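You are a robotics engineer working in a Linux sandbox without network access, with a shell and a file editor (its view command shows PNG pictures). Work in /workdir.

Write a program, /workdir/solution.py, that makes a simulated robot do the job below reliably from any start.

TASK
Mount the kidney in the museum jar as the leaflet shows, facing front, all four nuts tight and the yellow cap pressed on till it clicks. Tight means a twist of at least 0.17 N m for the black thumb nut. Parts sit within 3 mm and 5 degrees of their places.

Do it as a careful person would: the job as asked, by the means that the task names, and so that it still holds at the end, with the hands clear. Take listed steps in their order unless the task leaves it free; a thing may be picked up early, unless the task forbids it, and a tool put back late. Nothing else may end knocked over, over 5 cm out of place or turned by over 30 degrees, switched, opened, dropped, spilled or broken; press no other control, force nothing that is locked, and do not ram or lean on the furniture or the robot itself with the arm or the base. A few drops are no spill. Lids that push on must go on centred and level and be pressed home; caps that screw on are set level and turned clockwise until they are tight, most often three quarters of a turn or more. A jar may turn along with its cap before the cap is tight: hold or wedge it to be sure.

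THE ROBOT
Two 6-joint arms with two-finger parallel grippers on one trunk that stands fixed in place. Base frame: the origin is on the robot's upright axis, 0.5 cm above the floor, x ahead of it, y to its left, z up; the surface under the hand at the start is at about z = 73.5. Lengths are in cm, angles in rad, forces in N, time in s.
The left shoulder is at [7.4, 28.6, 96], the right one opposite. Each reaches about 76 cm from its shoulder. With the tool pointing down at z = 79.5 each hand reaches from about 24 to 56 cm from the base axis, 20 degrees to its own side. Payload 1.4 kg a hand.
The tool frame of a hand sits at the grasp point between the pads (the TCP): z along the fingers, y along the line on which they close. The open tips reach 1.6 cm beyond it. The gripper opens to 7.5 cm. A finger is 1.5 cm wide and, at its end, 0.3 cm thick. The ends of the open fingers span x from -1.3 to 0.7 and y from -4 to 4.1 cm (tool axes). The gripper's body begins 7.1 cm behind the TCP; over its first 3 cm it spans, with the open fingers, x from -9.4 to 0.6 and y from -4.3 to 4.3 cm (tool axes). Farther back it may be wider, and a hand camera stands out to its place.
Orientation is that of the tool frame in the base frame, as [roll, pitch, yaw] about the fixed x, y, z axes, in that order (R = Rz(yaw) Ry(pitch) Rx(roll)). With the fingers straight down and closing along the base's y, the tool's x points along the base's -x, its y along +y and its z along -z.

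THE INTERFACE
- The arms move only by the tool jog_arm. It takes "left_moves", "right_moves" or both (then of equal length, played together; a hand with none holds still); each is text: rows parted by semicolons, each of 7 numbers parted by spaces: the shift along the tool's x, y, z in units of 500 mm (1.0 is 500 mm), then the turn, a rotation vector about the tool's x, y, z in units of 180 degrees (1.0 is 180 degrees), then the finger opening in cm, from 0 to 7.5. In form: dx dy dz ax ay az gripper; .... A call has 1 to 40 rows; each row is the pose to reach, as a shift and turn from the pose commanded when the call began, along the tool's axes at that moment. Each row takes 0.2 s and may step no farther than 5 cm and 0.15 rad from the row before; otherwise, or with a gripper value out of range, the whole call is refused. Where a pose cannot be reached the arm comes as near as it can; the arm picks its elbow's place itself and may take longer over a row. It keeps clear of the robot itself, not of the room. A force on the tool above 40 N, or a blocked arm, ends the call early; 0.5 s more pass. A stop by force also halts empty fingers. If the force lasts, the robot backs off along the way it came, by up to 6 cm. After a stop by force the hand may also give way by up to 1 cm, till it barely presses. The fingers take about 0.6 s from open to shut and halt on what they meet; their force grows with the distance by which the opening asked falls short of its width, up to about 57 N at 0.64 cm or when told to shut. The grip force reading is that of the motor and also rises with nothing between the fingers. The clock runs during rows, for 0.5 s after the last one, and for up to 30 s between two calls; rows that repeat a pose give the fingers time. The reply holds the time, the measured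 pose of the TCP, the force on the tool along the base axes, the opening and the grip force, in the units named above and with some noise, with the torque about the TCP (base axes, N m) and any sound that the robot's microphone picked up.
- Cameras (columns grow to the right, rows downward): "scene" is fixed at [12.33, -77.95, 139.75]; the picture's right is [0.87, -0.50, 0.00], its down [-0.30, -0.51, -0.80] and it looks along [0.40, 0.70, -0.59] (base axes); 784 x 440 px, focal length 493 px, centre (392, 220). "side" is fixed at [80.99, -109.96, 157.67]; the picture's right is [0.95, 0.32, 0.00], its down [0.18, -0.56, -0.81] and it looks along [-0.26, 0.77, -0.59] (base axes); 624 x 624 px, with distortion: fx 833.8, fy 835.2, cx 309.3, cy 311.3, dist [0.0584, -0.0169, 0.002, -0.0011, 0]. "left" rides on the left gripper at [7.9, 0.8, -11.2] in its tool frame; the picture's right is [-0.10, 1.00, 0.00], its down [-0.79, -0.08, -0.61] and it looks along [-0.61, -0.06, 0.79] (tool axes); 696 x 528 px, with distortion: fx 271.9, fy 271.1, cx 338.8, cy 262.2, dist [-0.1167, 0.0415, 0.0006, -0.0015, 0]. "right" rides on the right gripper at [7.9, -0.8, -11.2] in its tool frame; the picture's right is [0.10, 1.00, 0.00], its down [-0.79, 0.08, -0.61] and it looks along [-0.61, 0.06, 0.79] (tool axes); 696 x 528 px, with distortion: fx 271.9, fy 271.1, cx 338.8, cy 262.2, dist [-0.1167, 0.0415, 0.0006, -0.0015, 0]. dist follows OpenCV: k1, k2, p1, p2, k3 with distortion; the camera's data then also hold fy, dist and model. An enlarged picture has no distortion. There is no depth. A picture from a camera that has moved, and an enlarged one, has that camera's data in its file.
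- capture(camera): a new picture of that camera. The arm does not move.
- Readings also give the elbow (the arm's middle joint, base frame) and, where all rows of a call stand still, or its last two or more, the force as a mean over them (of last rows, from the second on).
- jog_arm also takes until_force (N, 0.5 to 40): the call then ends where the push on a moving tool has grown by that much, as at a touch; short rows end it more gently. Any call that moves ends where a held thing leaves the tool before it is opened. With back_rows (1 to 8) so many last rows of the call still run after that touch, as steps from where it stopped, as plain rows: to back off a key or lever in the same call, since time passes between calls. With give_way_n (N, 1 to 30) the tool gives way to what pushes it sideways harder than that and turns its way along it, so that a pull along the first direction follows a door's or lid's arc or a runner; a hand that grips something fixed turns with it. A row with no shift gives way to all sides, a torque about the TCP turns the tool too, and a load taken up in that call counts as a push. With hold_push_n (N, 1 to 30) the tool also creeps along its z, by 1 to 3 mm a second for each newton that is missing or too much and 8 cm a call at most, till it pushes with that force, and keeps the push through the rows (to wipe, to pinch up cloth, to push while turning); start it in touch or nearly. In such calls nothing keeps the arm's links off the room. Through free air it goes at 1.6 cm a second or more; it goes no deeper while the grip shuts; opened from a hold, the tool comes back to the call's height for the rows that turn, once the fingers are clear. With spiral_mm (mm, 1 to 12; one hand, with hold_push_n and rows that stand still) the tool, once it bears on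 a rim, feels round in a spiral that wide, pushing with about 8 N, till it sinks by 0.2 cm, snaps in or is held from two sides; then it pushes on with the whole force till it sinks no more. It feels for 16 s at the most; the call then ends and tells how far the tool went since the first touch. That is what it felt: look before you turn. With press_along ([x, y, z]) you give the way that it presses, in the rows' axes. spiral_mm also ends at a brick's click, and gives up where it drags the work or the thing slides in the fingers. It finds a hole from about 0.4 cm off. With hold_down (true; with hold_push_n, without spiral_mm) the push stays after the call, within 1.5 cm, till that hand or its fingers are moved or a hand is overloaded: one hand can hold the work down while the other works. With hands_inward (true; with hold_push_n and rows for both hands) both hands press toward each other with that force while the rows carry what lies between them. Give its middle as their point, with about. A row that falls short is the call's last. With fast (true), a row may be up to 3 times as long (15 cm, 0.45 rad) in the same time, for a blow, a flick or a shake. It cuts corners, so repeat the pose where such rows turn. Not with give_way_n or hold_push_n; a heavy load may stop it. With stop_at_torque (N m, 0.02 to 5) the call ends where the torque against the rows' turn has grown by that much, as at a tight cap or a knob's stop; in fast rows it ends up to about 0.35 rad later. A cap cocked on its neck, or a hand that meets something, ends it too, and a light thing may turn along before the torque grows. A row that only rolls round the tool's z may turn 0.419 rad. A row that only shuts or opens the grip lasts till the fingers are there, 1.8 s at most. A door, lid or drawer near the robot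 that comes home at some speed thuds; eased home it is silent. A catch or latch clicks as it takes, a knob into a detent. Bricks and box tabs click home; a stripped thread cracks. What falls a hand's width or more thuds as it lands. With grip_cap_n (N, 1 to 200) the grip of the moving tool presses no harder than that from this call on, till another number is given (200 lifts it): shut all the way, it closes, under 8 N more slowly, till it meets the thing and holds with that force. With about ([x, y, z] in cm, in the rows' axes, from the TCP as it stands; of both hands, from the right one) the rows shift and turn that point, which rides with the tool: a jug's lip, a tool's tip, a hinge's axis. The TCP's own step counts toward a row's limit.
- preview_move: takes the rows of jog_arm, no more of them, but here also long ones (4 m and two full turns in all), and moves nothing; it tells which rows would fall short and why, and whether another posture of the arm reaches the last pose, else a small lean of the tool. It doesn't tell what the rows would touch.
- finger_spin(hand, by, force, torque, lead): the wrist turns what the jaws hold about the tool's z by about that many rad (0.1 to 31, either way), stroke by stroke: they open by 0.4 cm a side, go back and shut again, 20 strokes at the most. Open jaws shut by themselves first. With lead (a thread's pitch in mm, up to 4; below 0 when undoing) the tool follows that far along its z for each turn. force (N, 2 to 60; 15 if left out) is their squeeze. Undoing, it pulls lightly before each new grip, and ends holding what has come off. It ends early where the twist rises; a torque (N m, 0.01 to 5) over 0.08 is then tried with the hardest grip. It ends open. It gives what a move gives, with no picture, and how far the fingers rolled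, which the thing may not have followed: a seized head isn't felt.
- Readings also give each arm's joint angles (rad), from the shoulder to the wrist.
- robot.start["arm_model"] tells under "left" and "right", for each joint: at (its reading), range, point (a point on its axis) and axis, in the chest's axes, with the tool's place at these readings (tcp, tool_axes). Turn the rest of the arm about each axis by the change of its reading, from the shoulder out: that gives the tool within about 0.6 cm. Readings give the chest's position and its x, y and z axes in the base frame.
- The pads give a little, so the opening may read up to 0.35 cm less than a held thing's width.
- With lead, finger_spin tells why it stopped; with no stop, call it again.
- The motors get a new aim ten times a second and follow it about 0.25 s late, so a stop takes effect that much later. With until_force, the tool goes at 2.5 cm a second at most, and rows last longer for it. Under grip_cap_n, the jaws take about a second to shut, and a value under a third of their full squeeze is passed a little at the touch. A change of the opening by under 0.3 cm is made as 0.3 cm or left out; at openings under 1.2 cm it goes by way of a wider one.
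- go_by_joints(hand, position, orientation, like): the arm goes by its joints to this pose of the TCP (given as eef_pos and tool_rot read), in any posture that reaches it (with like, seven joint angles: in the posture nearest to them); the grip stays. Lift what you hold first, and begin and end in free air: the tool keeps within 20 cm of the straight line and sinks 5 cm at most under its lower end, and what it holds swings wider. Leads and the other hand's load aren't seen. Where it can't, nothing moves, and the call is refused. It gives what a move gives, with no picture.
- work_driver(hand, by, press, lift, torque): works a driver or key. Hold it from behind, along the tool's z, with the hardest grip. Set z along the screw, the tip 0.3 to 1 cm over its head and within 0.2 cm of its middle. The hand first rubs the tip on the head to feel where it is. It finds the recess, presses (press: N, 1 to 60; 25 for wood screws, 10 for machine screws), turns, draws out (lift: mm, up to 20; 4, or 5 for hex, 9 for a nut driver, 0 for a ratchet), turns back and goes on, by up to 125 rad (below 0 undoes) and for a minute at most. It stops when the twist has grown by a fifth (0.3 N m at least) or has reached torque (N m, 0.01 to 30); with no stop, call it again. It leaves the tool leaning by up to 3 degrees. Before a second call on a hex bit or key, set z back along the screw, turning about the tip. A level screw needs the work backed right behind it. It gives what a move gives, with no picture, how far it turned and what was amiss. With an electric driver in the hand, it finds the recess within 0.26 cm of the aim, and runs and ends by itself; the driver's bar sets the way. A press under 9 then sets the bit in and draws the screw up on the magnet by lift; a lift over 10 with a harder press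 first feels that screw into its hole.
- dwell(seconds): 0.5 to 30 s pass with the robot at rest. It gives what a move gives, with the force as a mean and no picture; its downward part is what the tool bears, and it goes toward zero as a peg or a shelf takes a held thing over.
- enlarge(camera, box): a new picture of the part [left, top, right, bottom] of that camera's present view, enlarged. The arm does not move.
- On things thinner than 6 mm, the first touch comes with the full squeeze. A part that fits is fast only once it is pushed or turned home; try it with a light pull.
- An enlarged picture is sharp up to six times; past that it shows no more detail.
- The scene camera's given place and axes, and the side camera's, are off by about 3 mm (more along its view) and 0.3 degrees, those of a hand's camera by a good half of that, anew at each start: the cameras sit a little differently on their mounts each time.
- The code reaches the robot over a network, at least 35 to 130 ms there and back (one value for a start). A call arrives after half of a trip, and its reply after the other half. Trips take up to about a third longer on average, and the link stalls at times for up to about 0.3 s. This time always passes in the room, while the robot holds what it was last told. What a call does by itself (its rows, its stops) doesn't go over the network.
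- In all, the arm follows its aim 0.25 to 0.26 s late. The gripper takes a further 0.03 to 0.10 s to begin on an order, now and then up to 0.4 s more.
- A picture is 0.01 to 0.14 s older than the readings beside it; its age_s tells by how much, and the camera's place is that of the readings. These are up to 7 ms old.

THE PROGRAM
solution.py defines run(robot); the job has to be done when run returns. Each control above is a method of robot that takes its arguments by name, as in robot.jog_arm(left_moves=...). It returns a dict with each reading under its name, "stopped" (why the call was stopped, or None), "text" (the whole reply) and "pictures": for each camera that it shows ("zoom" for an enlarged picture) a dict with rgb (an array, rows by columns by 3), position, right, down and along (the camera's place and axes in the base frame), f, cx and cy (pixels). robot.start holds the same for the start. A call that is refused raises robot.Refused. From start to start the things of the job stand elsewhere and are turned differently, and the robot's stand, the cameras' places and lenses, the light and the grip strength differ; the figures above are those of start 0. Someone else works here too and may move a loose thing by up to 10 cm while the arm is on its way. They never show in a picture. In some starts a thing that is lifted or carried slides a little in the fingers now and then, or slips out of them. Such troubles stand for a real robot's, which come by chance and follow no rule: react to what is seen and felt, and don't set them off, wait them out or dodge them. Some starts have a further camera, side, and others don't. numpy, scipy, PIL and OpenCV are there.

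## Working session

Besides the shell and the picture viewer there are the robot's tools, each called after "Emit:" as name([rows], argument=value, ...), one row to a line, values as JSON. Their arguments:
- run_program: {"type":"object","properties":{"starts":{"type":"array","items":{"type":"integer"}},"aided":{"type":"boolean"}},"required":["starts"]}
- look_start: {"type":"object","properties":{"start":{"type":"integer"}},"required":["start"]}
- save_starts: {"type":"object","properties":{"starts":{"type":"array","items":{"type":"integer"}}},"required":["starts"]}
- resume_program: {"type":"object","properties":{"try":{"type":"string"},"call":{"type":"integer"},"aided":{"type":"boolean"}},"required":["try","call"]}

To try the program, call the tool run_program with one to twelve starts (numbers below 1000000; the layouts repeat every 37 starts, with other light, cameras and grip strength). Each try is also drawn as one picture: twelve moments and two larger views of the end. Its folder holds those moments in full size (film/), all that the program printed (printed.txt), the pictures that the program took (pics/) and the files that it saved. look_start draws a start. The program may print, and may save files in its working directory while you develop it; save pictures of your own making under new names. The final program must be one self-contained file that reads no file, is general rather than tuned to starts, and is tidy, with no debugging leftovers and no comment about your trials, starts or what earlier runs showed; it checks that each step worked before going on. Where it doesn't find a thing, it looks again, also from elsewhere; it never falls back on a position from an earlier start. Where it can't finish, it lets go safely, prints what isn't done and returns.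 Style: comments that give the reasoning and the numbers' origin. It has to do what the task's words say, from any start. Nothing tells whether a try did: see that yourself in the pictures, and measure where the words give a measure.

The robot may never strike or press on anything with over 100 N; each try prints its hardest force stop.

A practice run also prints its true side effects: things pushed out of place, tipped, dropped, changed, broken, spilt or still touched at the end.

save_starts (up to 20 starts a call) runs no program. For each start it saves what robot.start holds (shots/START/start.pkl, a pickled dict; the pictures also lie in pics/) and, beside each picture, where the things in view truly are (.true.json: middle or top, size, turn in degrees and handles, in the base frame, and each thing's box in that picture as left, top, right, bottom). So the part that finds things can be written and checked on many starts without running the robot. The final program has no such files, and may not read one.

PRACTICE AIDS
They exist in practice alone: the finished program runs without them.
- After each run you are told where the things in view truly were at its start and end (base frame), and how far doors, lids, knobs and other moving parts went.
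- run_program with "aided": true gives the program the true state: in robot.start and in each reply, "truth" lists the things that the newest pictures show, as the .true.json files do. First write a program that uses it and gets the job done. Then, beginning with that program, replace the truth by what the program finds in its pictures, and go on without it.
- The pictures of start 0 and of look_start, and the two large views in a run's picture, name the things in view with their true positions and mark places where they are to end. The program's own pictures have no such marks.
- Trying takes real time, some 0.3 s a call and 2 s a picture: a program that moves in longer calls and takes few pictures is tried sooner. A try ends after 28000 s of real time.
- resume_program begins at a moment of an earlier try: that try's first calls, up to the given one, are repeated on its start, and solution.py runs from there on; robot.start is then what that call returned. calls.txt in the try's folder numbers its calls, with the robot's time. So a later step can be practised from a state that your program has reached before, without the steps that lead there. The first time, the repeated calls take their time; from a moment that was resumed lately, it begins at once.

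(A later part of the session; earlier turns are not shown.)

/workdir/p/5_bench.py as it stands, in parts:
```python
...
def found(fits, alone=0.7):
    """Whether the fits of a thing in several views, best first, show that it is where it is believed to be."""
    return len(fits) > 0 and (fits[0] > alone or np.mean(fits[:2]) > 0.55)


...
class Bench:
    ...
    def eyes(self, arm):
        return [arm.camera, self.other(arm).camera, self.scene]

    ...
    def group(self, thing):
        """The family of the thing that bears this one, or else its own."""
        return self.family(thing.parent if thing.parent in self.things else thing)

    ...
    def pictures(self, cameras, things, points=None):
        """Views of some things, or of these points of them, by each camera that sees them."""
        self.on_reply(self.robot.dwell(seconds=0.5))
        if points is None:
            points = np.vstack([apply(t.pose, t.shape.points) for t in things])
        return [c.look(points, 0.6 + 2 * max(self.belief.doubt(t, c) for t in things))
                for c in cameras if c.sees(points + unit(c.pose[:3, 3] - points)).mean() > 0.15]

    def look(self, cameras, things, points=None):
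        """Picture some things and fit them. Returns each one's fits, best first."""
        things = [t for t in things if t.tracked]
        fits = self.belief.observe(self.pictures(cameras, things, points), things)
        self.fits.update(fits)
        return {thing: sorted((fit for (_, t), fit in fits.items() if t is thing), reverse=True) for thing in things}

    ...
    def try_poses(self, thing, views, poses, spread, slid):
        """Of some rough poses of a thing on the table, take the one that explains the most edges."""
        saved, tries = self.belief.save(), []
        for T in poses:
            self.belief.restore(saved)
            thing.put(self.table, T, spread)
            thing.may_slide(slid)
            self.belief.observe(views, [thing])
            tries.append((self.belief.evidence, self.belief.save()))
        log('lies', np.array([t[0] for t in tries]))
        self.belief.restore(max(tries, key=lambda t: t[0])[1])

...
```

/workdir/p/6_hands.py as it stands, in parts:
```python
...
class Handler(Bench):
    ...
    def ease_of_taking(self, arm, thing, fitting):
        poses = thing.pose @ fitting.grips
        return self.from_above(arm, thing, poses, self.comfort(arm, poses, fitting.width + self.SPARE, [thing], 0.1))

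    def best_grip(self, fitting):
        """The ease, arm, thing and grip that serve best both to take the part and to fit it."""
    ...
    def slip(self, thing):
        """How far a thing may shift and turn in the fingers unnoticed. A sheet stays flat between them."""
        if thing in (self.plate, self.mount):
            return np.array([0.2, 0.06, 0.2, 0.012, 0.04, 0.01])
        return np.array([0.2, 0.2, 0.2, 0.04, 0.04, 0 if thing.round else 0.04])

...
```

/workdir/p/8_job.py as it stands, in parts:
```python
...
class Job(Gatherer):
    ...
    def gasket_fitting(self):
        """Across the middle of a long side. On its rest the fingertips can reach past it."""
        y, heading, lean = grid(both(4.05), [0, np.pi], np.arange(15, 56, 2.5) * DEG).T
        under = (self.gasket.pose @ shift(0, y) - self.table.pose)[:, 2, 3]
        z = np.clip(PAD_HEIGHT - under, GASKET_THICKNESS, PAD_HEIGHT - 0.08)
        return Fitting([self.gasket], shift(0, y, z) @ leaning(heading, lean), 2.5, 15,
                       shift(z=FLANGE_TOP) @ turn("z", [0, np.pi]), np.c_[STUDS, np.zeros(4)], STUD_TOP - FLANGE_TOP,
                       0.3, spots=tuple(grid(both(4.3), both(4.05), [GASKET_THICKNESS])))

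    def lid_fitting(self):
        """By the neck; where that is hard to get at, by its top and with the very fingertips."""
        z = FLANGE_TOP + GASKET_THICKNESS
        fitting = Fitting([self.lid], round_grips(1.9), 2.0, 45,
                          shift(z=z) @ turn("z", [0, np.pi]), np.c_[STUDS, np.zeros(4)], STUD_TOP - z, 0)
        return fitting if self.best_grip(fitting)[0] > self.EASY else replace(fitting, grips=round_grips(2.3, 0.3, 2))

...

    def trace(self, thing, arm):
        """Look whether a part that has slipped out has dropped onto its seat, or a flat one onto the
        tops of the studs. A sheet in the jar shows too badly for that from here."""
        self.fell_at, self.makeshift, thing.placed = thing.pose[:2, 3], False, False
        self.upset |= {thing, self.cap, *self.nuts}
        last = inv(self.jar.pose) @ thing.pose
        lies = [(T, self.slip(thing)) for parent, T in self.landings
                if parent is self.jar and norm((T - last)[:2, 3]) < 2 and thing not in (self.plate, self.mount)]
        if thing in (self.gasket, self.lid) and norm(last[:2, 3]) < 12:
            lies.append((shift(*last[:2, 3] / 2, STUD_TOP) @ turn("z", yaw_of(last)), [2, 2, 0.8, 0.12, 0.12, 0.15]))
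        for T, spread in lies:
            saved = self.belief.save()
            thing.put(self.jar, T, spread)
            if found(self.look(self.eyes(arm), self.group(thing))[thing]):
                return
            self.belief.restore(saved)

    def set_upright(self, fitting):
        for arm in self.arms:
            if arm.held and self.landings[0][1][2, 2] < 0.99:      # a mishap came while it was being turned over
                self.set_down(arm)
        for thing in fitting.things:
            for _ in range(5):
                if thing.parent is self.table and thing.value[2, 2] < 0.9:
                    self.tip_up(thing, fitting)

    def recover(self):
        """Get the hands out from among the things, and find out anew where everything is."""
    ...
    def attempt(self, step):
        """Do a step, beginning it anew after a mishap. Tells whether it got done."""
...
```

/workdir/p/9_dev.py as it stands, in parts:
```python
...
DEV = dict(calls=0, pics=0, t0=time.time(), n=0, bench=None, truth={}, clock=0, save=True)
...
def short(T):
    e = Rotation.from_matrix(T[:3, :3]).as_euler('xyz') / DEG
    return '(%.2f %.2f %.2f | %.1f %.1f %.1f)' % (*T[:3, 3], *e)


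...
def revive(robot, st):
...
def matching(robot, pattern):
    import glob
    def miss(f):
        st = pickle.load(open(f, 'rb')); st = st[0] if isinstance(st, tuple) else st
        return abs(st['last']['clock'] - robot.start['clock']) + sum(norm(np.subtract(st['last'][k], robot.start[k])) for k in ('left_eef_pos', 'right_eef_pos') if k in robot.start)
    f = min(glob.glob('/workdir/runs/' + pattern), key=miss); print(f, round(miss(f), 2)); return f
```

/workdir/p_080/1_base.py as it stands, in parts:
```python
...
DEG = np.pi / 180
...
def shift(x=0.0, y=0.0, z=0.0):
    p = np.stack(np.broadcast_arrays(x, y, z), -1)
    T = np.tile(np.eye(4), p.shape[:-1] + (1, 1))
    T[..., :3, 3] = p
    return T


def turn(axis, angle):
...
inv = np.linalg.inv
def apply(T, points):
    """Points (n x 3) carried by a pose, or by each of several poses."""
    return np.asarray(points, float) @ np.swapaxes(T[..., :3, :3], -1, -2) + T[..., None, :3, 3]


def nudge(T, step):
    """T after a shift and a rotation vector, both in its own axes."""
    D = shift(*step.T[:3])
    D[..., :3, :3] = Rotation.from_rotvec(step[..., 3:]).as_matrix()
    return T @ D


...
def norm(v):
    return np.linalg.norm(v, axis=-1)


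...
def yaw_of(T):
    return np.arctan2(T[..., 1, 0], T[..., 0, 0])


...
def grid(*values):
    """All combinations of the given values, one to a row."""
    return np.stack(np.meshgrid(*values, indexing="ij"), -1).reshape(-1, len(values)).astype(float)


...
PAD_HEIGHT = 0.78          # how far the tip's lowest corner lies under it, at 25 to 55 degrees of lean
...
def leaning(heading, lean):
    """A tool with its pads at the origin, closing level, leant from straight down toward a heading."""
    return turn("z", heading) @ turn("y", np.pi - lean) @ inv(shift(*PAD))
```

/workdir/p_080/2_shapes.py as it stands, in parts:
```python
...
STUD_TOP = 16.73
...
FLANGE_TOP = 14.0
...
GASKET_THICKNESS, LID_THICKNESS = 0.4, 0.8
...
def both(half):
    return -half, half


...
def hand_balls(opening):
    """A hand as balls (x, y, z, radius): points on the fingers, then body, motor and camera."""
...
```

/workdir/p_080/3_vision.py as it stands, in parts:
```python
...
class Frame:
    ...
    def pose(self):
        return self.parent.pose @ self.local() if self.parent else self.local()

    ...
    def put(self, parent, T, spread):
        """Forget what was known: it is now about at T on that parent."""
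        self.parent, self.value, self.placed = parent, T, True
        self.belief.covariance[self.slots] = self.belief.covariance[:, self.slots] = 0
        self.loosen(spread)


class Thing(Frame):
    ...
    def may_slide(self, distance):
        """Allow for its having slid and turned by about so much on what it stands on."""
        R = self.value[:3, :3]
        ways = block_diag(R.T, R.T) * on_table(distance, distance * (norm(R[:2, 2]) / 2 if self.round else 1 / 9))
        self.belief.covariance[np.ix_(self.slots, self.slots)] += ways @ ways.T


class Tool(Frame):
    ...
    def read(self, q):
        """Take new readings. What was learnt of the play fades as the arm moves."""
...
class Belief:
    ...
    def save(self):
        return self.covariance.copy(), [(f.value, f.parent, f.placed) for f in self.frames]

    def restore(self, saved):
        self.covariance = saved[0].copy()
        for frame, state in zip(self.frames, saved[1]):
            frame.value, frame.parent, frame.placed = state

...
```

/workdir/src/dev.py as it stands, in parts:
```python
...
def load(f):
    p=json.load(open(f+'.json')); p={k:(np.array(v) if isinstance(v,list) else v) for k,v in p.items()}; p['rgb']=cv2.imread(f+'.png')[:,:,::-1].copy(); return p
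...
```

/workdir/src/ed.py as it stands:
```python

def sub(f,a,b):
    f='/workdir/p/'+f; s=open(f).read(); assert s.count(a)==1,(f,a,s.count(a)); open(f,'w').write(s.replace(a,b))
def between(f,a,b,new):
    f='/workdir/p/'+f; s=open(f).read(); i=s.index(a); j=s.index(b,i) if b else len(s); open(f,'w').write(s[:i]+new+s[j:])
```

```bash
cd /workdir && ./L 085.161 'test drop' 'xxxx' 200 | head -14; ./L 086.155 'test drop' 'lower|inspect| nut| cap|holder' 260 | head -28
```

```text
[195 172s] TROUBLE test drop
[201 178s] o023 0.5s l:0.70/0.98 r:0.89/- s:0.82/0.98 jar (51.30 0.20 0.00 | 0.0 0.0 -83.3) d0.06; gasket (-2.34 -1.93 14.00 | -0.0 0.0 2.8) d3.38
[207 185s] o024 0.4s l:0.94 r:0.90 s:0.91 holder (59.71 22.98 -0.00 | -0.0 -0.0 -62.9) d0.07
[211 189s] o025 0.5s l:0.73/0.97 r:0.80/0.95 s:0.84/0.98 jar (51.32 0.24 0.00 | 0.0 0.0 -83.3) d0.04; gasket (-2.33 -1.93 14.00 | 0.0 0.0 2.8) d0.01
[215 192s] o026 0.3s l:0.79 r:0.85 s:0.87 lid (61.94 -32.28 0.00 | 0.0 -0.0 -66.5) d0.04
[215 192s] grip left -1.6169681987004991 (-0.31 -4.05 1.35 | 180.0 15.0 180.0)
[215 192s] TROUBLE neither hand can bring the gasket to the jar
[222 197s] o027 0.3s l:0.93 r:0.90 s:0.91 holder (59.79 23.04 -0.00 | -0.0 0.0 -62.9) d0.04
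[226 200s] o028 0.5s l:0.73/0.97 r:0.80/0.95 s:0.85/0.98 jar (51.41 0.23 0.00 | 0.0 0.0 -83.3) d0.01; gasket (-2.33 -1.93 14.01 | 0.0 0.0 2.8) d0.00
[230 203s] o029 0.3s l:0.79 r:0.85 s:0.88 lid (61.98 -32.28 0.00 | 0.0 -0.0 -66.5) d0.03
[230 203s] grip left -1.6097145762123772 (-0.31 -4.05 1.35 | 180.0 15.0 180.0)
[230 203s] TROUBLE neither hand can bring the gasket to the jar
[237 209s] o030 0.3s l:0.93 r:0.90 s:0.92 holder (59.85 23.01 -0.00 | -0.0 0.0 -62.9) d0.03
[241 212s] o031 0.5s l:0.71/0.97 r:0.79/0.95 s:0.85/0.98 jar (51.45 0.22 0.00 | 0.0 0.0 -83.4) d0.01; gasket (-2.33 -1.93 14.01 | 0.0 0.0 2.8) d0.00
[230 185s] TROUBLE test drop
[235 189s] o029 0.3s r:0.82/0.98 s:0.72/0.94 jar (54.96 -3.75 0.00 | -0.0 0.0 -92.3) d0.00; gasket (0.08 0.06 13.98 | -0.1 -0.0 -0.1) d0.10
[245 198s] o031 0.7s l:0.78/0.95 r:0.79/0.95 s:0.73/0.95 jar (54.97 -3.75 0.00 | 0.0 0.0 -92.3) d0.00; gasket (0.09 0.06 14.01 | -0.1 0.0 -0.1) d0.03
[249 201s] o032 0.3s l:0.92 r:0.92 s:0.93 lid (60.68 -37.87 -0.00 | 0.0 -0.0 -35.4) d0.02
[249 201s] ===== STEP 6 the lid on the gasket clock 297.4 MB 128
[249 202s] grip right 3.428618268801742 (-0.54 0.31 2.68 | -180.0 36.0 150.0)
[256 208s] o033 0.2s r:0.90 lid (60.70 -37.89 -0.00 | 0.0 -0.0 -35.4) d0.03
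[259 210s] o034 0.2s r:0.89 lid (60.71 -37.89 -0.00 | 0.0 -0.0 -35.4) d0.02
[262 213s] shut 1.91
[267 225s] TROUBLE test drop
[273 235s] o035 5.9s r:0.74/0.85/0.58 l:0.76/0.89/0.04 s:0.63/0.92/0.35 jar (54.95 -3.76 0.00 | 0.0 0.0 -92.3) d0.01; gasket (0.09 0.05 14.01 | -0.1 0.0 -0.1) d0.00; lid (-0.21 0.17 13.22 | -3.3 0.0 -180.0) d3.86
[283 246s] o037 0.7s l:0.73/0.89 r:0.79/0.85 s:0.66/0.90 jar (54.96 -3.76 0.00 | 0.0 0.0 -92.3) d0.00; gasket (0.09 0.06 14.01 | -0.0 0.0 -0.1) d0.00
[287 252s] guess 3.6s lid r(53 -19 0.37) s(53 -19 0.29) s(49 -19 0.28) l(53 -19 0.16) r(52 12 0.26) s(89 -5 0.33) l(51 12 0.26)
[291 259s] o038 3.7s l:-0.02 r:-0.06 s:-0.03 lid (53.13 -19.19 0.70 | 0.0 -0.0 180.0) d0.00
[295 267s] o039 3.7s l:-0.03 r:-0.03 s:-0.02 lid (48.92 -18.02 0.09 | 0.3 0.3 -15.0) d0.00
[299 274s] o040 3.5s l:-0.04 r:-0.01 s:-0.04 lid (51.51 11.65 0.77 | 0.0 0.0 -165.0) d0.00
[303 280s] o041 2.9s l:-0.10 r:-0.04 s:-0.04 lid (88.70 -6.22 1.14 | 0.1 -0.1 -80.0) d0.00
[306 285s] o042 1.8s l:-0.00 s:-0.03 lid (23.11 -17.88 0.58 | -0.0 0.0 -15.0) d0.00
[312 294s] guess 3.4s lid s(49 -19 0.32) s(53 -19 0.35) s(88 -6 0.37) r(52 -19 0.19) s(36 -16 0.25) r(49 -19 0.12) s(46 -17 0.22)
[315 298s] o043 1.6s r:-0.05 s:-0.05 lid (48.67 -18.67 0.70 | -0.0 0.0 -15.0) d0.00
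[319 305s] o044 3.3s l:-0.13 r:-0.02 s:-0.00 lid (52.55 -19.18 0.71 | 0.0 0.0 -5.0) d0.00
[323 311s] o045 3.0s l:-0.10 r:0.44 s:-0.01 lid (89.54 -5.49 -1.17 | -12.4 2.5 -81.7) d1.85
[325 314s] o046 0.3s s:-0.01 lid (38.25 -16.92 0.98 | 0.3 -0.2 -90.0) d0.00
[328 317s] o047 1.4s r:0.00 s:-0.02 lid (47.64 -17.96 1.10 | -0.1 -0.2 -25.0) d0.00
[334 325s] guess 3.4s lid r(52 -19 0.43) l(53 16 0.35) l(53 13 0.33) l(38 12 0.28) s(88 -5 0.33) r(95 -34 0.72) r(37 -15 0.25)
[338 332s] o048 3.3s l:-0.07 r:-0.05 s:-0.00 lid (51.78 -19.67 0.83 | -0.0 -0.0 -180.0) d0.00
[341 337s] o049 1.6s l:-0.01 r:-0.05 lid (53.51 15.69 0.62 | -0.0 0.0 -90.0) d0.00
[344 341s] o050 1.7s l:-0.03 r:-0.02 lid (52.86 14.05 1.33 | -0.2 0.2 -170.0) d0.00
```

```bash
cd /workdir && grep -n "PAD_HEIGHT\b" p/1_base.py p/2_shapes.py; grep -n "def leaning" -A6 p/[12]*.py; grep -n "def hand_balls" -A14 p/2_shapes.py; grep -n "^FINGER" -B2 -A3 p/2_shapes.py; cat > /tmp/k3.py <<'E'
import os, sys; os.chdir('/tmp')
import glob
exec(''.join(open(f).read() for f in sorted(glob.glob('/workdir/p/[1-9]*.py'))))
class R: start=None
b = revive(R(), pickle.load(open('/workdir/runs/085_start161/s027.pkl','rb'))[0])
F=b.gasket_fitting()
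y, heading, lean = grid(both(4.05), [0, np.pi], np.arange(15, 56, 2.5) * DEG).T
hb=hand_balls(4.3); tips=hb[hb[:,3]==0][:,:3]
print([round(apply(leaning(0,l*DEG),tips)[:,2].min(),2) for l in range(15,56,5)])
for z in np.arange(0.4,1.1,0.1):
    e,a,_,g=b.best_grip(replace(F,grips=shift(0,y,z)@leaning(heading,lean))); print(round(z,2),round(e,2),a.side,short(g))
E
python /tmp/k3.py
```

```text
p/1_base.py:111:PAD_HEIGHT = 0.78          # how far the tip's lowest corner lies under it, at 25 to 55 degrees of lean
p/1_base.py:163:def leaning(heading, lean):
p/1_base.py-164-    """A tool with its pads at the origin, closing level, leant from straight down toward a heading."""
p/1_base.py-165-    return turn("z", heading) @ turn("y", np.pi - lean) @ inv(shift(*PAD))
p/1_base.py-166-
p/1_base.py-167-
225:def hand_balls(opening):
226-    """A hand as balls (x, y, z, radius): points on the fingers, then body, motor and camera."""
227-    balls = []
228-    for z in 1.6, 1.0, 0.4, -0.3, -1, -1.8, -2.6, -3.5, -4.4, -5.1, -5.7, -7.3, -9:
229-        a, b, thickness = (np.interp(-z, -FINGER[:, 0], FINGER[:, i]) for i in (1, 2, 3))
230-        y = opening / 2 + np.array([0, thickness])
231-        balls.append(grid(np.linspace(a, b, min(int(b - a) + 2, 6)), np.r_[y, -y], [z], [0]))
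232-    return np.vstack(balls + [grid((-7.8, -4.4, -1), (-2.7, 0, 2.7), [-8.6], [1.8]),
233-                              grid((-8.8, -6, -2.8, 0), both(3.7), [-7.7], [0.8]),
234-                              grid([-4.4], [0], (-11.5, -15), [3.4]), CAMERA_BALLS])
235-
236-
237-# The camera and its bracket on the tool, the wrist on the fourth joint and the forearm on the third, as balls.
238-CAMERA_BALLS = np.array([(1.5, 0, -12, 1), (3, 0, -12, 1), (5, 0, -12, 1), (8.3, 0, -12, 2)])
239-WRIST_BALLS = np.array([(0, 0, 0, 4.2), (3.7, 0, 1.5, 4), (7.4, 0, 0, 3.5), (7.4, 0, 3, 4), (7.4, 0, 6.5, 4)])
190-
191-# A finger from its tip to its root: tool z, the x of its two edges, and its thickness.
192:FINGER = np.array([(1.6, -0.55, 0.45, 0.22), (0, -1.75, 0.65, 0.48), (-1, -2.45, 0.67, 0.65), (-3, -3.9, 0.75, 1.33),
193-                   (-4.4, -5.3, 0.85, 1.85), (-5.7, -9.3, 1.0, 2.4), (-9, -9.4, 1.0, 2.4)])
194-
195-
[np.float64(-0.71), np.float64(-0.73), np.float64(-0.76), np.float64(-0.77), np.float64(-0.78), np.float64(-0.78), np.float64(-0.78), np.float64(-0.77), np.float64(-0.75)]
0.4 -1.62 left (-0.31 -4.05 1.35 | 180.0 15.0 180.0)
0.5 -1.22 left (-0.31 -4.05 1.45 | 180.0 15.0 180.0)
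0.6 -0.82 left (-0.31 -4.05 1.55 | 180.0 15.0 180.0)
0.7 -0.42 left (-0.31 -4.05 1.65 | 180.0 15.0 180.0)
0.8 -0.02 left (-0.31 -4.05 1.75 | 180.0 15.0 180.0)
0.9 0.33 left (-0.35 -4.05 1.84 | 180.0 17.5 180.0)
1.0 0.73 left (-0.35 -4.05 1.94 | 180.0 17.5 180.0)
```

```bash
cd /workdir && python - <<'E'
import sys; sys.path.insert(0,'src')
from ed import *
sub('6_hands.py', """        poses = thing.pose @ fitting.grips
""", """        poses = shift(z=0.6 * (thing.parent is self.jar)) @ thing.pose @ fitting.grips      # the tips may touch its top
""")
sub('8_job.py', """        under = (self.gasket.pose @ shift(0, y) - self.table.pose)[:, 2, 3]
        z = np.clip(PAD_HEIGHT - under, GASKET_THICKNESS, PAD_HEIGHT - 0.08)
""", """        ground = self.table.pose[2, 3] + FLANGE_TOP * (self.gasket.parent is self.jar)
        under = (self.gasket.pose @ shift(0, y))[:, 2, 3] - ground
        z = np.clip(PAD_HEIGHT - under, GASKET_THICKNESS, PAD_HEIGHT - 0.08)
""")
between('8_job.py', '    def trace(self', '    def set_upright(', '''    def trace(self, thing, arm):
        """Look whether a part that has slipped out has dropped onto its seat. A flat one may also lie across
        the studs, tipped to the side where it overhangs. A sheet in the jar shows too badly from here."""
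        self.fell_at, self.makeshift, thing.placed = thing.pose[:2, 3], False, False
        self.upset |= {thing, self.cap, *self.nuts}
        last, saved, spread = inv(self.jar.pose) @ thing.pose, self.belief.save(), self.slip(thing)
        poses = [T for parent, T in self.landings if parent is self.jar and norm((T - last)[:2, 3]) < 2]
        if thing in (self.gasket, self.lid) and norm(last[:2, 3]) < 12:
            spread = [0.7, 0.7, 0.3, 0.08, 0.06, 0.08]
            for x, y in grid((-2.5, 0, 2.5), (-2.5, 0, 2.5)):
                tipped = nudge(shift(x, y, STUD_TOP - min(np.hypot(x, y), 1)), [0, 0, 0, -y / 14, x / 18, 0])
                poses.append(tipped @ turn("z", yaw_of(last)))
        if poses and thing not in (self.plate, self.mount):
            thing.put(self.jar, poses[len(poses) // 2], 2 * np.array(spread))
            self.try_poses(thing, self.pictures(self.eyes(arm), self.group(thing)), poses, spread, 0)
            if not found(self.look(self.eyes(arm), self.group(thing))[thing]):
                self.belief.restore(saved)

''')
sub('5_bench.py', '''        """Of some rough poses of a thing on the table, take the one that explains the most edges."""''', '''        """Of some rough poses of a thing on what bears it, take the one that explains the most edges."""''')
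sub('5_bench.py', "            thing.put(self.table, T, spread)\n            thing.may_slide(slid)", "            thing.put(thing.parent, T, spread)\n            thing.may_slide(slid)")
E
grep -n "def nudge" -A8 p/1_base.py
cat > t11.py <<'E'
import warnings; warnings.simplefilter('ignore')
def run(robot):
    b = revive(robot, matching(robot, '08[56]_*/cp_drop.pkl'))
    t = (b.left.held or b.right.held); F = b.lid_fitting() if t is b.lid else b.gasket_fitting()
    b.landings = [(b.table, np.eye(4)), (b.jar, F.seats[0])]; DEV['step'] = 4 + (t is b.lid)
    b.recover()
    print(b.attempt(b.fit_lid if t is b.lid else b.fit_gasket))
E
./mk t11.py; grep "CHECKPOINT drop" runs/08[56]*/log.txt; head -3 runs/086*/calls.txt
```

```text
64:def nudge(T, step):
65-    """T after a shift and a rotation vector, both in its own axes."""
66-    D = shift(*step.T[:3])
67-    D[..., :3, :3] = Rotation.from_rotvec(step[..., 3:]).as_matrix()
68-    return T @ D
69-
70-
71-def gap(A, B):
72-    """The step that nudges A into B."""
runs/085_start161/log.txt:[195 172s] CHECKPOINT drop
runs/086_start155/log.txt:[230 185s] CHECKPOINT drop
runs/086_start155/log.txt:[267 225s] CHECKPOINT drop
1 0.2 s enlarge
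2 0.4 s enlarge
3 2.7 s jog_arm
```

Emit:
resume_program(try="085_start161", call=195)

```text
start 161: the program crashed; ended at 224 s after 2 calls; force stops 0; side effects: none; picture: runs/087_start161/film.png
truly, at the start (base frame, cm): blue backing plate middle [62.9, 24.6, 79.5], turned -63.0 degrees; kidney mount middle [56.6, 21.4, 79.5], turned -63.0 degrees; red fibre gasket middle [38.3, 27.6, 74.7], turned -55.0 degrees; clear jar lid middle [61.8, -32.4, 74.5], turned -66.0 degrees; black thumb nut middle [50.7, -12.2, 73.8], turned 3.0 degrees; black thumb nut middle [35.0, -18.9, 73.8], turned -140.0 degrees; black thumb nut middle [55.2, -16.5, 73.8], turned 10.0 degrees; black thumb nut middle [51.0, -20.6, 73.8], turned 115.0 degrees; yellow filler cap middle [49.0, -33.7, 73.9], turned -30.0 degrees; gasket rest middle [38.3, 27.6, 73.8], turned -55.0 degrees; museum jar middle [51.3, 0.1, 81.4], turned -83.0 degrees; plate holder middle [59.7, 22.9, 74.8], turned -63.0 degrees
truly, at the end (base frame, cm): blue backing plate middle [53.3, 0.3, 80.9], turned -83.0 degrees; kidney mount middle [50.7, 0.0, 80.9], turned -83.0 degrees; red fibre gasket middle [49.2, 2.0, 87.3], turned -84.0 degrees; clear jar lid middle [61.8, -32.4, 74.5], turned -66.0 degrees; black thumb nut middle [50.7, -12.2, 73.8], turned 3.0 degrees; black thumb nut middle [35.0, -18.9, 73.8], turned -140.0 degrees; black thumb nut middle [55.2, -16.5, 73.8], turned 10.0 degrees; black thumb nut middle [51.0, -20.6, 73.8], turned 115.0 degrees; yellow filler cap middle [49.0, -33.7, 73.9], turned -30.0 degrees; museum jar middle [51.3, 0.1, 81.4], turned -83.0 degrees; plate holder middle [59.6, 22.9, 74.8], turned -63.0 degrees; gasket rest middle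 [38.3, 27.6, 73.8], turned -55.0 degrees
/workdir/runs/085_start161/cp_drop.pkl 0.17
Traceback (most recent call last):
  File "solution.py", line 2742, in run
    b.recover()
    ~~~~~~~~~^^
  File "solution.py", line 2544, in recover
    self.trace(thing, arm)
    ~~~~~~~~~~^^^^^^^^^^^^
  File "solution.py", line 2518, in trace
    tipped = nudge(shift(x, y, STUD_TOP - min(np.hypot(x, y), 1)), [0, 0, 0, -y / 14, x / 18, 0])
  File "solution.py", line 66, in nudge
    D = shift(*step.T[:3])
               ^^^^^^
AttributeError: 'list' object has no attribute 'T'
```

Emit:
resume_program(try="086_start155", call=267)

```text
start 155: the program crashed; ended at 334 s after 2 calls; force stops 0; side effects: none; picture: runs/088_start155/film.png
truly, at the start (base frame, cm): blue backing plate middle [71.2, 16.4, 79.4], turned -81.0 degrees; kidney mount middle [64.2, 15.3, 79.4], turned -81.0 degrees; red fibre gasket middle [44.2, 25.1, 74.6], turned -111.0 degrees; clear jar lid middle [60.2, -37.9, 74.5], turned 145.0 degrees; black thumb nut middle [40.1, -20.0, 73.7], turned 17.0 degrees; black thumb nut middle [35.9, -13.5, 73.7], turned 56.0 degrees; black thumb nut middle [46.8, -18.6, 73.7], turned 124.0 degrees; black thumb nut middle [35.1, -21.4, 73.7], turned -31.0 degrees; yellow filler cap middle [46.7, -28.4, 73.8], turned -16.0 degrees; museum jar middle [54.5, -3.8, 81.4], turned -92.0 degrees; gasket rest middle [44.2, 25.1, 73.7], turned -111.0 degrees
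truly, at the end (base frame, cm): blue backing plate middle [56.4, -4.0, 80.8], turned -92.0 degrees; kidney mount middle [53.9, -3.8, 80.8], turned -92.0 degrees; red fibre gasket middle [54.5, -3.9, 87.2], turned -92.0 degrees; clear jar lid middle [53.0, -6.0, 90.3], turned -92.0 degrees; black thumb nut middle [40.1, -20.0, 73.7], turned 17.0 degrees; black thumb nut middle [35.9, -13.5, 73.7], turned 56.0 degrees; black thumb nut middle [46.8, -18.6, 73.7], turned 124.0 degrees; black thumb nut middle [35.1, -21.4, 73.7], turned -31.0 degrees; yellow filler cap middle [46.7, -28.4, 73.8], turned -16.0 degrees; museum jar middle [54.5, -3.8, 81.4], turned -92.0 degrees; plate holder middle [67.2, 15.5, 74.7], turned -65.0 degrees; gasket rest middle [44.2, 25.1, 73.7], turned -111.0 degrees
/workdir/runs/086_start155/cp_drop.pkl 0.18
Traceback (most recent call last):
  File "solution.py", line 2742, in run
    b.recover()
    ~~~~~~~~~^^
  File "solution.py", line 2544, in recover
    self.trace(thing, arm)
    ~~~~~~~~~~^^^^^^^^^^^^
  File "solution.py", line 2518, in trace
    tipped = nudge(shift(x, y, STUD_TOP - min(np.hypot(x, y), 1)), [0, 0, 0, -y / 14, x / 18, 0])
  File "solution.py", line 66, in nudge
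    D = shift(*step.T[:3])
               ^^^^^^
AttributeError: 'list' object has no attribute 'T'
```

```bash
cd /workdir && python - <<'E'
import sys; sys.path.insert(0,'src')
from ed import *
sub('8_job.py', """                tipped = nudge(shift(x, y, STUD_TOP - min(np.hypot(x, y), 1)), [0, 0, 0, -y / 14, x / 18, 0])
""", """                tipped = shift(x, y, STUD_TOP - min(np.hypot(x, y), 1)) @ turn("x", -y / 14) @ turn("y", x / 18)
""")
E
./mk t11.py
```

```text
(no output)
```

Emit:
resume_program(try="086_start155", call=267)

```text
start 155: the program ran to its end; ended at 436 s after 89 calls; force stops 0; side effects: none; picture: runs/089_start155/film.png
truly, at the start (base frame, cm): blue backing plate middle [71.2, 16.4, 79.4], turned -81.0 degrees; kidney mount middle [64.2, 15.3, 79.4], turned -81.0 degrees; red fibre gasket middle [44.2, 25.1, 74.6], turned -111.0 degrees; clear jar lid middle [60.2, -37.9, 74.5], turned 145.0 degrees; black thumb nut middle [40.1, -20.0, 73.7], turned 17.0 degrees; black thumb nut middle [35.9, -13.5, 73.7], turned 56.0 degrees; black thumb nut middle [46.8, -18.6, 73.7], turned 124.0 degrees; black thumb nut middle [35.1, -21.4, 73.7], turned -31.0 degrees; yellow filler cap middle [46.7, -28.4, 73.8], turned -16.0 degrees; museum jar middle [54.5, -3.8, 81.4], turned -92.0 degrees; gasket rest middle [44.2, 25.1, 73.7], turned -111.0 degrees
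truly, at the end (base frame, cm): blue backing plate middle [56.4, -4.0, 80.8], turned -92.0 degrees; kidney mount middle [53.9, -3.8, 80.8], turned -92.0 degrees; red fibre gasket middle [54.5, -3.9, 87.2], turned -92.0 degrees; clear jar lid middle [54.5, -3.8, 88.9], turned -92.0 degrees; black thumb nut middle [40.1, -20.0, 73.7], turned 17.0 degrees; black thumb nut middle [35.9, -13.5, 73.7], turned 56.0 degrees; black thumb nut middle [46.8, -18.6, 73.7], turned 124.0 degrees; black thumb nut middle [35.1, -21.4, 73.7], turned -31.0 degrees; yellow filler cap middle [46.7, -28.4, 73.8], turned -16.0 degrees; museum jar middle [54.5, -3.8, 81.4], turned -92.0 degrees; plate holder middle [67.2, 15.5, 74.7], turned -65.0 degrees; gasket rest middle [44.2, 25.1, 73.7], turned -111.0 degrees; leaflet middle [93.5, -20.7, 86.3], turned -86.0 degrees
/workdir/runs/086_start155/cp_drop.pkl 0.18
True
```

Emit:
resume_program(try="085_start161", call=195)

```text
start 161: the program ran to its end; ended at 300 s after 75 calls; force stops 0; side effects: none; picture: runs/090_start161/film.png
truly, at the start (base frame, cm): blue backing plate middle [62.9, 24.6, 79.5], turned -63.0 degrees; kidney mount middle [56.6, 21.4, 79.5], turned -63.0 degrees; red fibre gasket middle [38.3, 27.6, 74.7], turned -55.0 degrees; clear jar lid middle [61.8, -32.4, 74.5], turned -66.0 degrees; black thumb nut middle [50.7, -12.2, 73.8], turned 3.0 degrees; black thumb nut middle [35.0, -18.9, 73.8], turned -140.0 degrees; black thumb nut middle [55.2, -16.5, 73.8], turned 10.0 degrees; black thumb nut middle [51.0, -20.6, 73.8], turned 115.0 degrees; yellow filler cap middle [49.0, -33.7, 73.9], turned -30.0 degrees; gasket rest middle [38.3, 27.6, 73.8], turned -55.0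 degrees; museum jar middle [51.3, 0.1, 81.4], turned -83.0 degrees; plate holder middle [59.7, 22.9, 74.8], turned -63.0 degrees
truly, at the end (base frame, cm): blue backing plate middle [53.3, 0.3, 80.9], turned -83.0 degrees; kidney mount middle [50.7, 0.0, 80.9], turned -83.0 degrees; red fibre gasket middle [51.3, 0.1, 87.3], turned -83.0 degrees; clear jar lid middle [61.8, -32.4, 74.5], turned -66.0 degrees; black thumb nut middle [50.7, -12.2, 73.8], turned 3.0 degrees; black thumb nut middle [35.0, -18.9, 73.8], turned -140.0 degrees; black thumb nut middle [55.2, -16.5, 73.8], turned 10.0 degrees; black thumb nut middle [51.0, -20.6, 73.8], turned 115.0 degrees; yellow filler cap middle [49.0, -33.7, 73.9], turned -30.0 degrees; museum jar middle [51.3, 0.1, 81.4], turned -83.0 degrees; plate holder middle [59.6, 22.9, 74.8], turned -63.0 degrees; gasket rest middle [38.3, 27.6, 73.8], turned -55.0 degrees
/workdir/runs/085_start161/cp_drop.pkl 0.17
True
```

```bash
cd /workdir && grep -E "lies|grip |shut|inspect" runs/089*/log.txt runs/090*/log.txt -h | sed 's/  */ /g' | cut -c1-150
```

```text
[273 42s] lies [36.72 14.35 11.96 27.97 23.82 23.2 25.89 25.37 16.7 ]
[307 90s] grip right 3.1046787935424405 (-0.07 0.62 2.68 | 180.0 36.0 96.0)
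[320 105s] shut 1.91
[333 126s] inspect [ 0.05 0.06 3.04 0.49 -0.05 -0.13] doubt 0.013
[340 135s] inspect [-0.03 0.05 3.49 0.03 0.05 -0.09] doubt 0.012
[345 142s] inspect [-0.01 0.04 2.57 0.1 0.12 -0.06] doubt 0.012
[356 157s] inspect [ 0.06 0.03 0.01 -0.01 0.04 0. ] doubt 0.012
[200 15s] lies [33.3 33.3 33.3 33.3 33.27 33.27 33.27 33.27 33.27]
[218 39s] grip left 1.8243711839124672 (-0.43 -4.05 1.60 | 180.0 22.5 180.0)
[237 56s] shut 2.45
[247 75s] inspect [-0.04 -0.04 3.86 -0.03 -0.14 0.11] doubt 0.013
[253 84s] inspect [ 0.01 0.06 3.06 0.01 -0.01 0.07] doubt 0.012
[270 108s] inspect [-0.04 0.02 -0. -0.02 0.02 0.02] doubt 0.013
```

```bash
cd /workdir && rm -rf p_090 && cp -r p p_090 && ./mk
```

```text
(no output)
```

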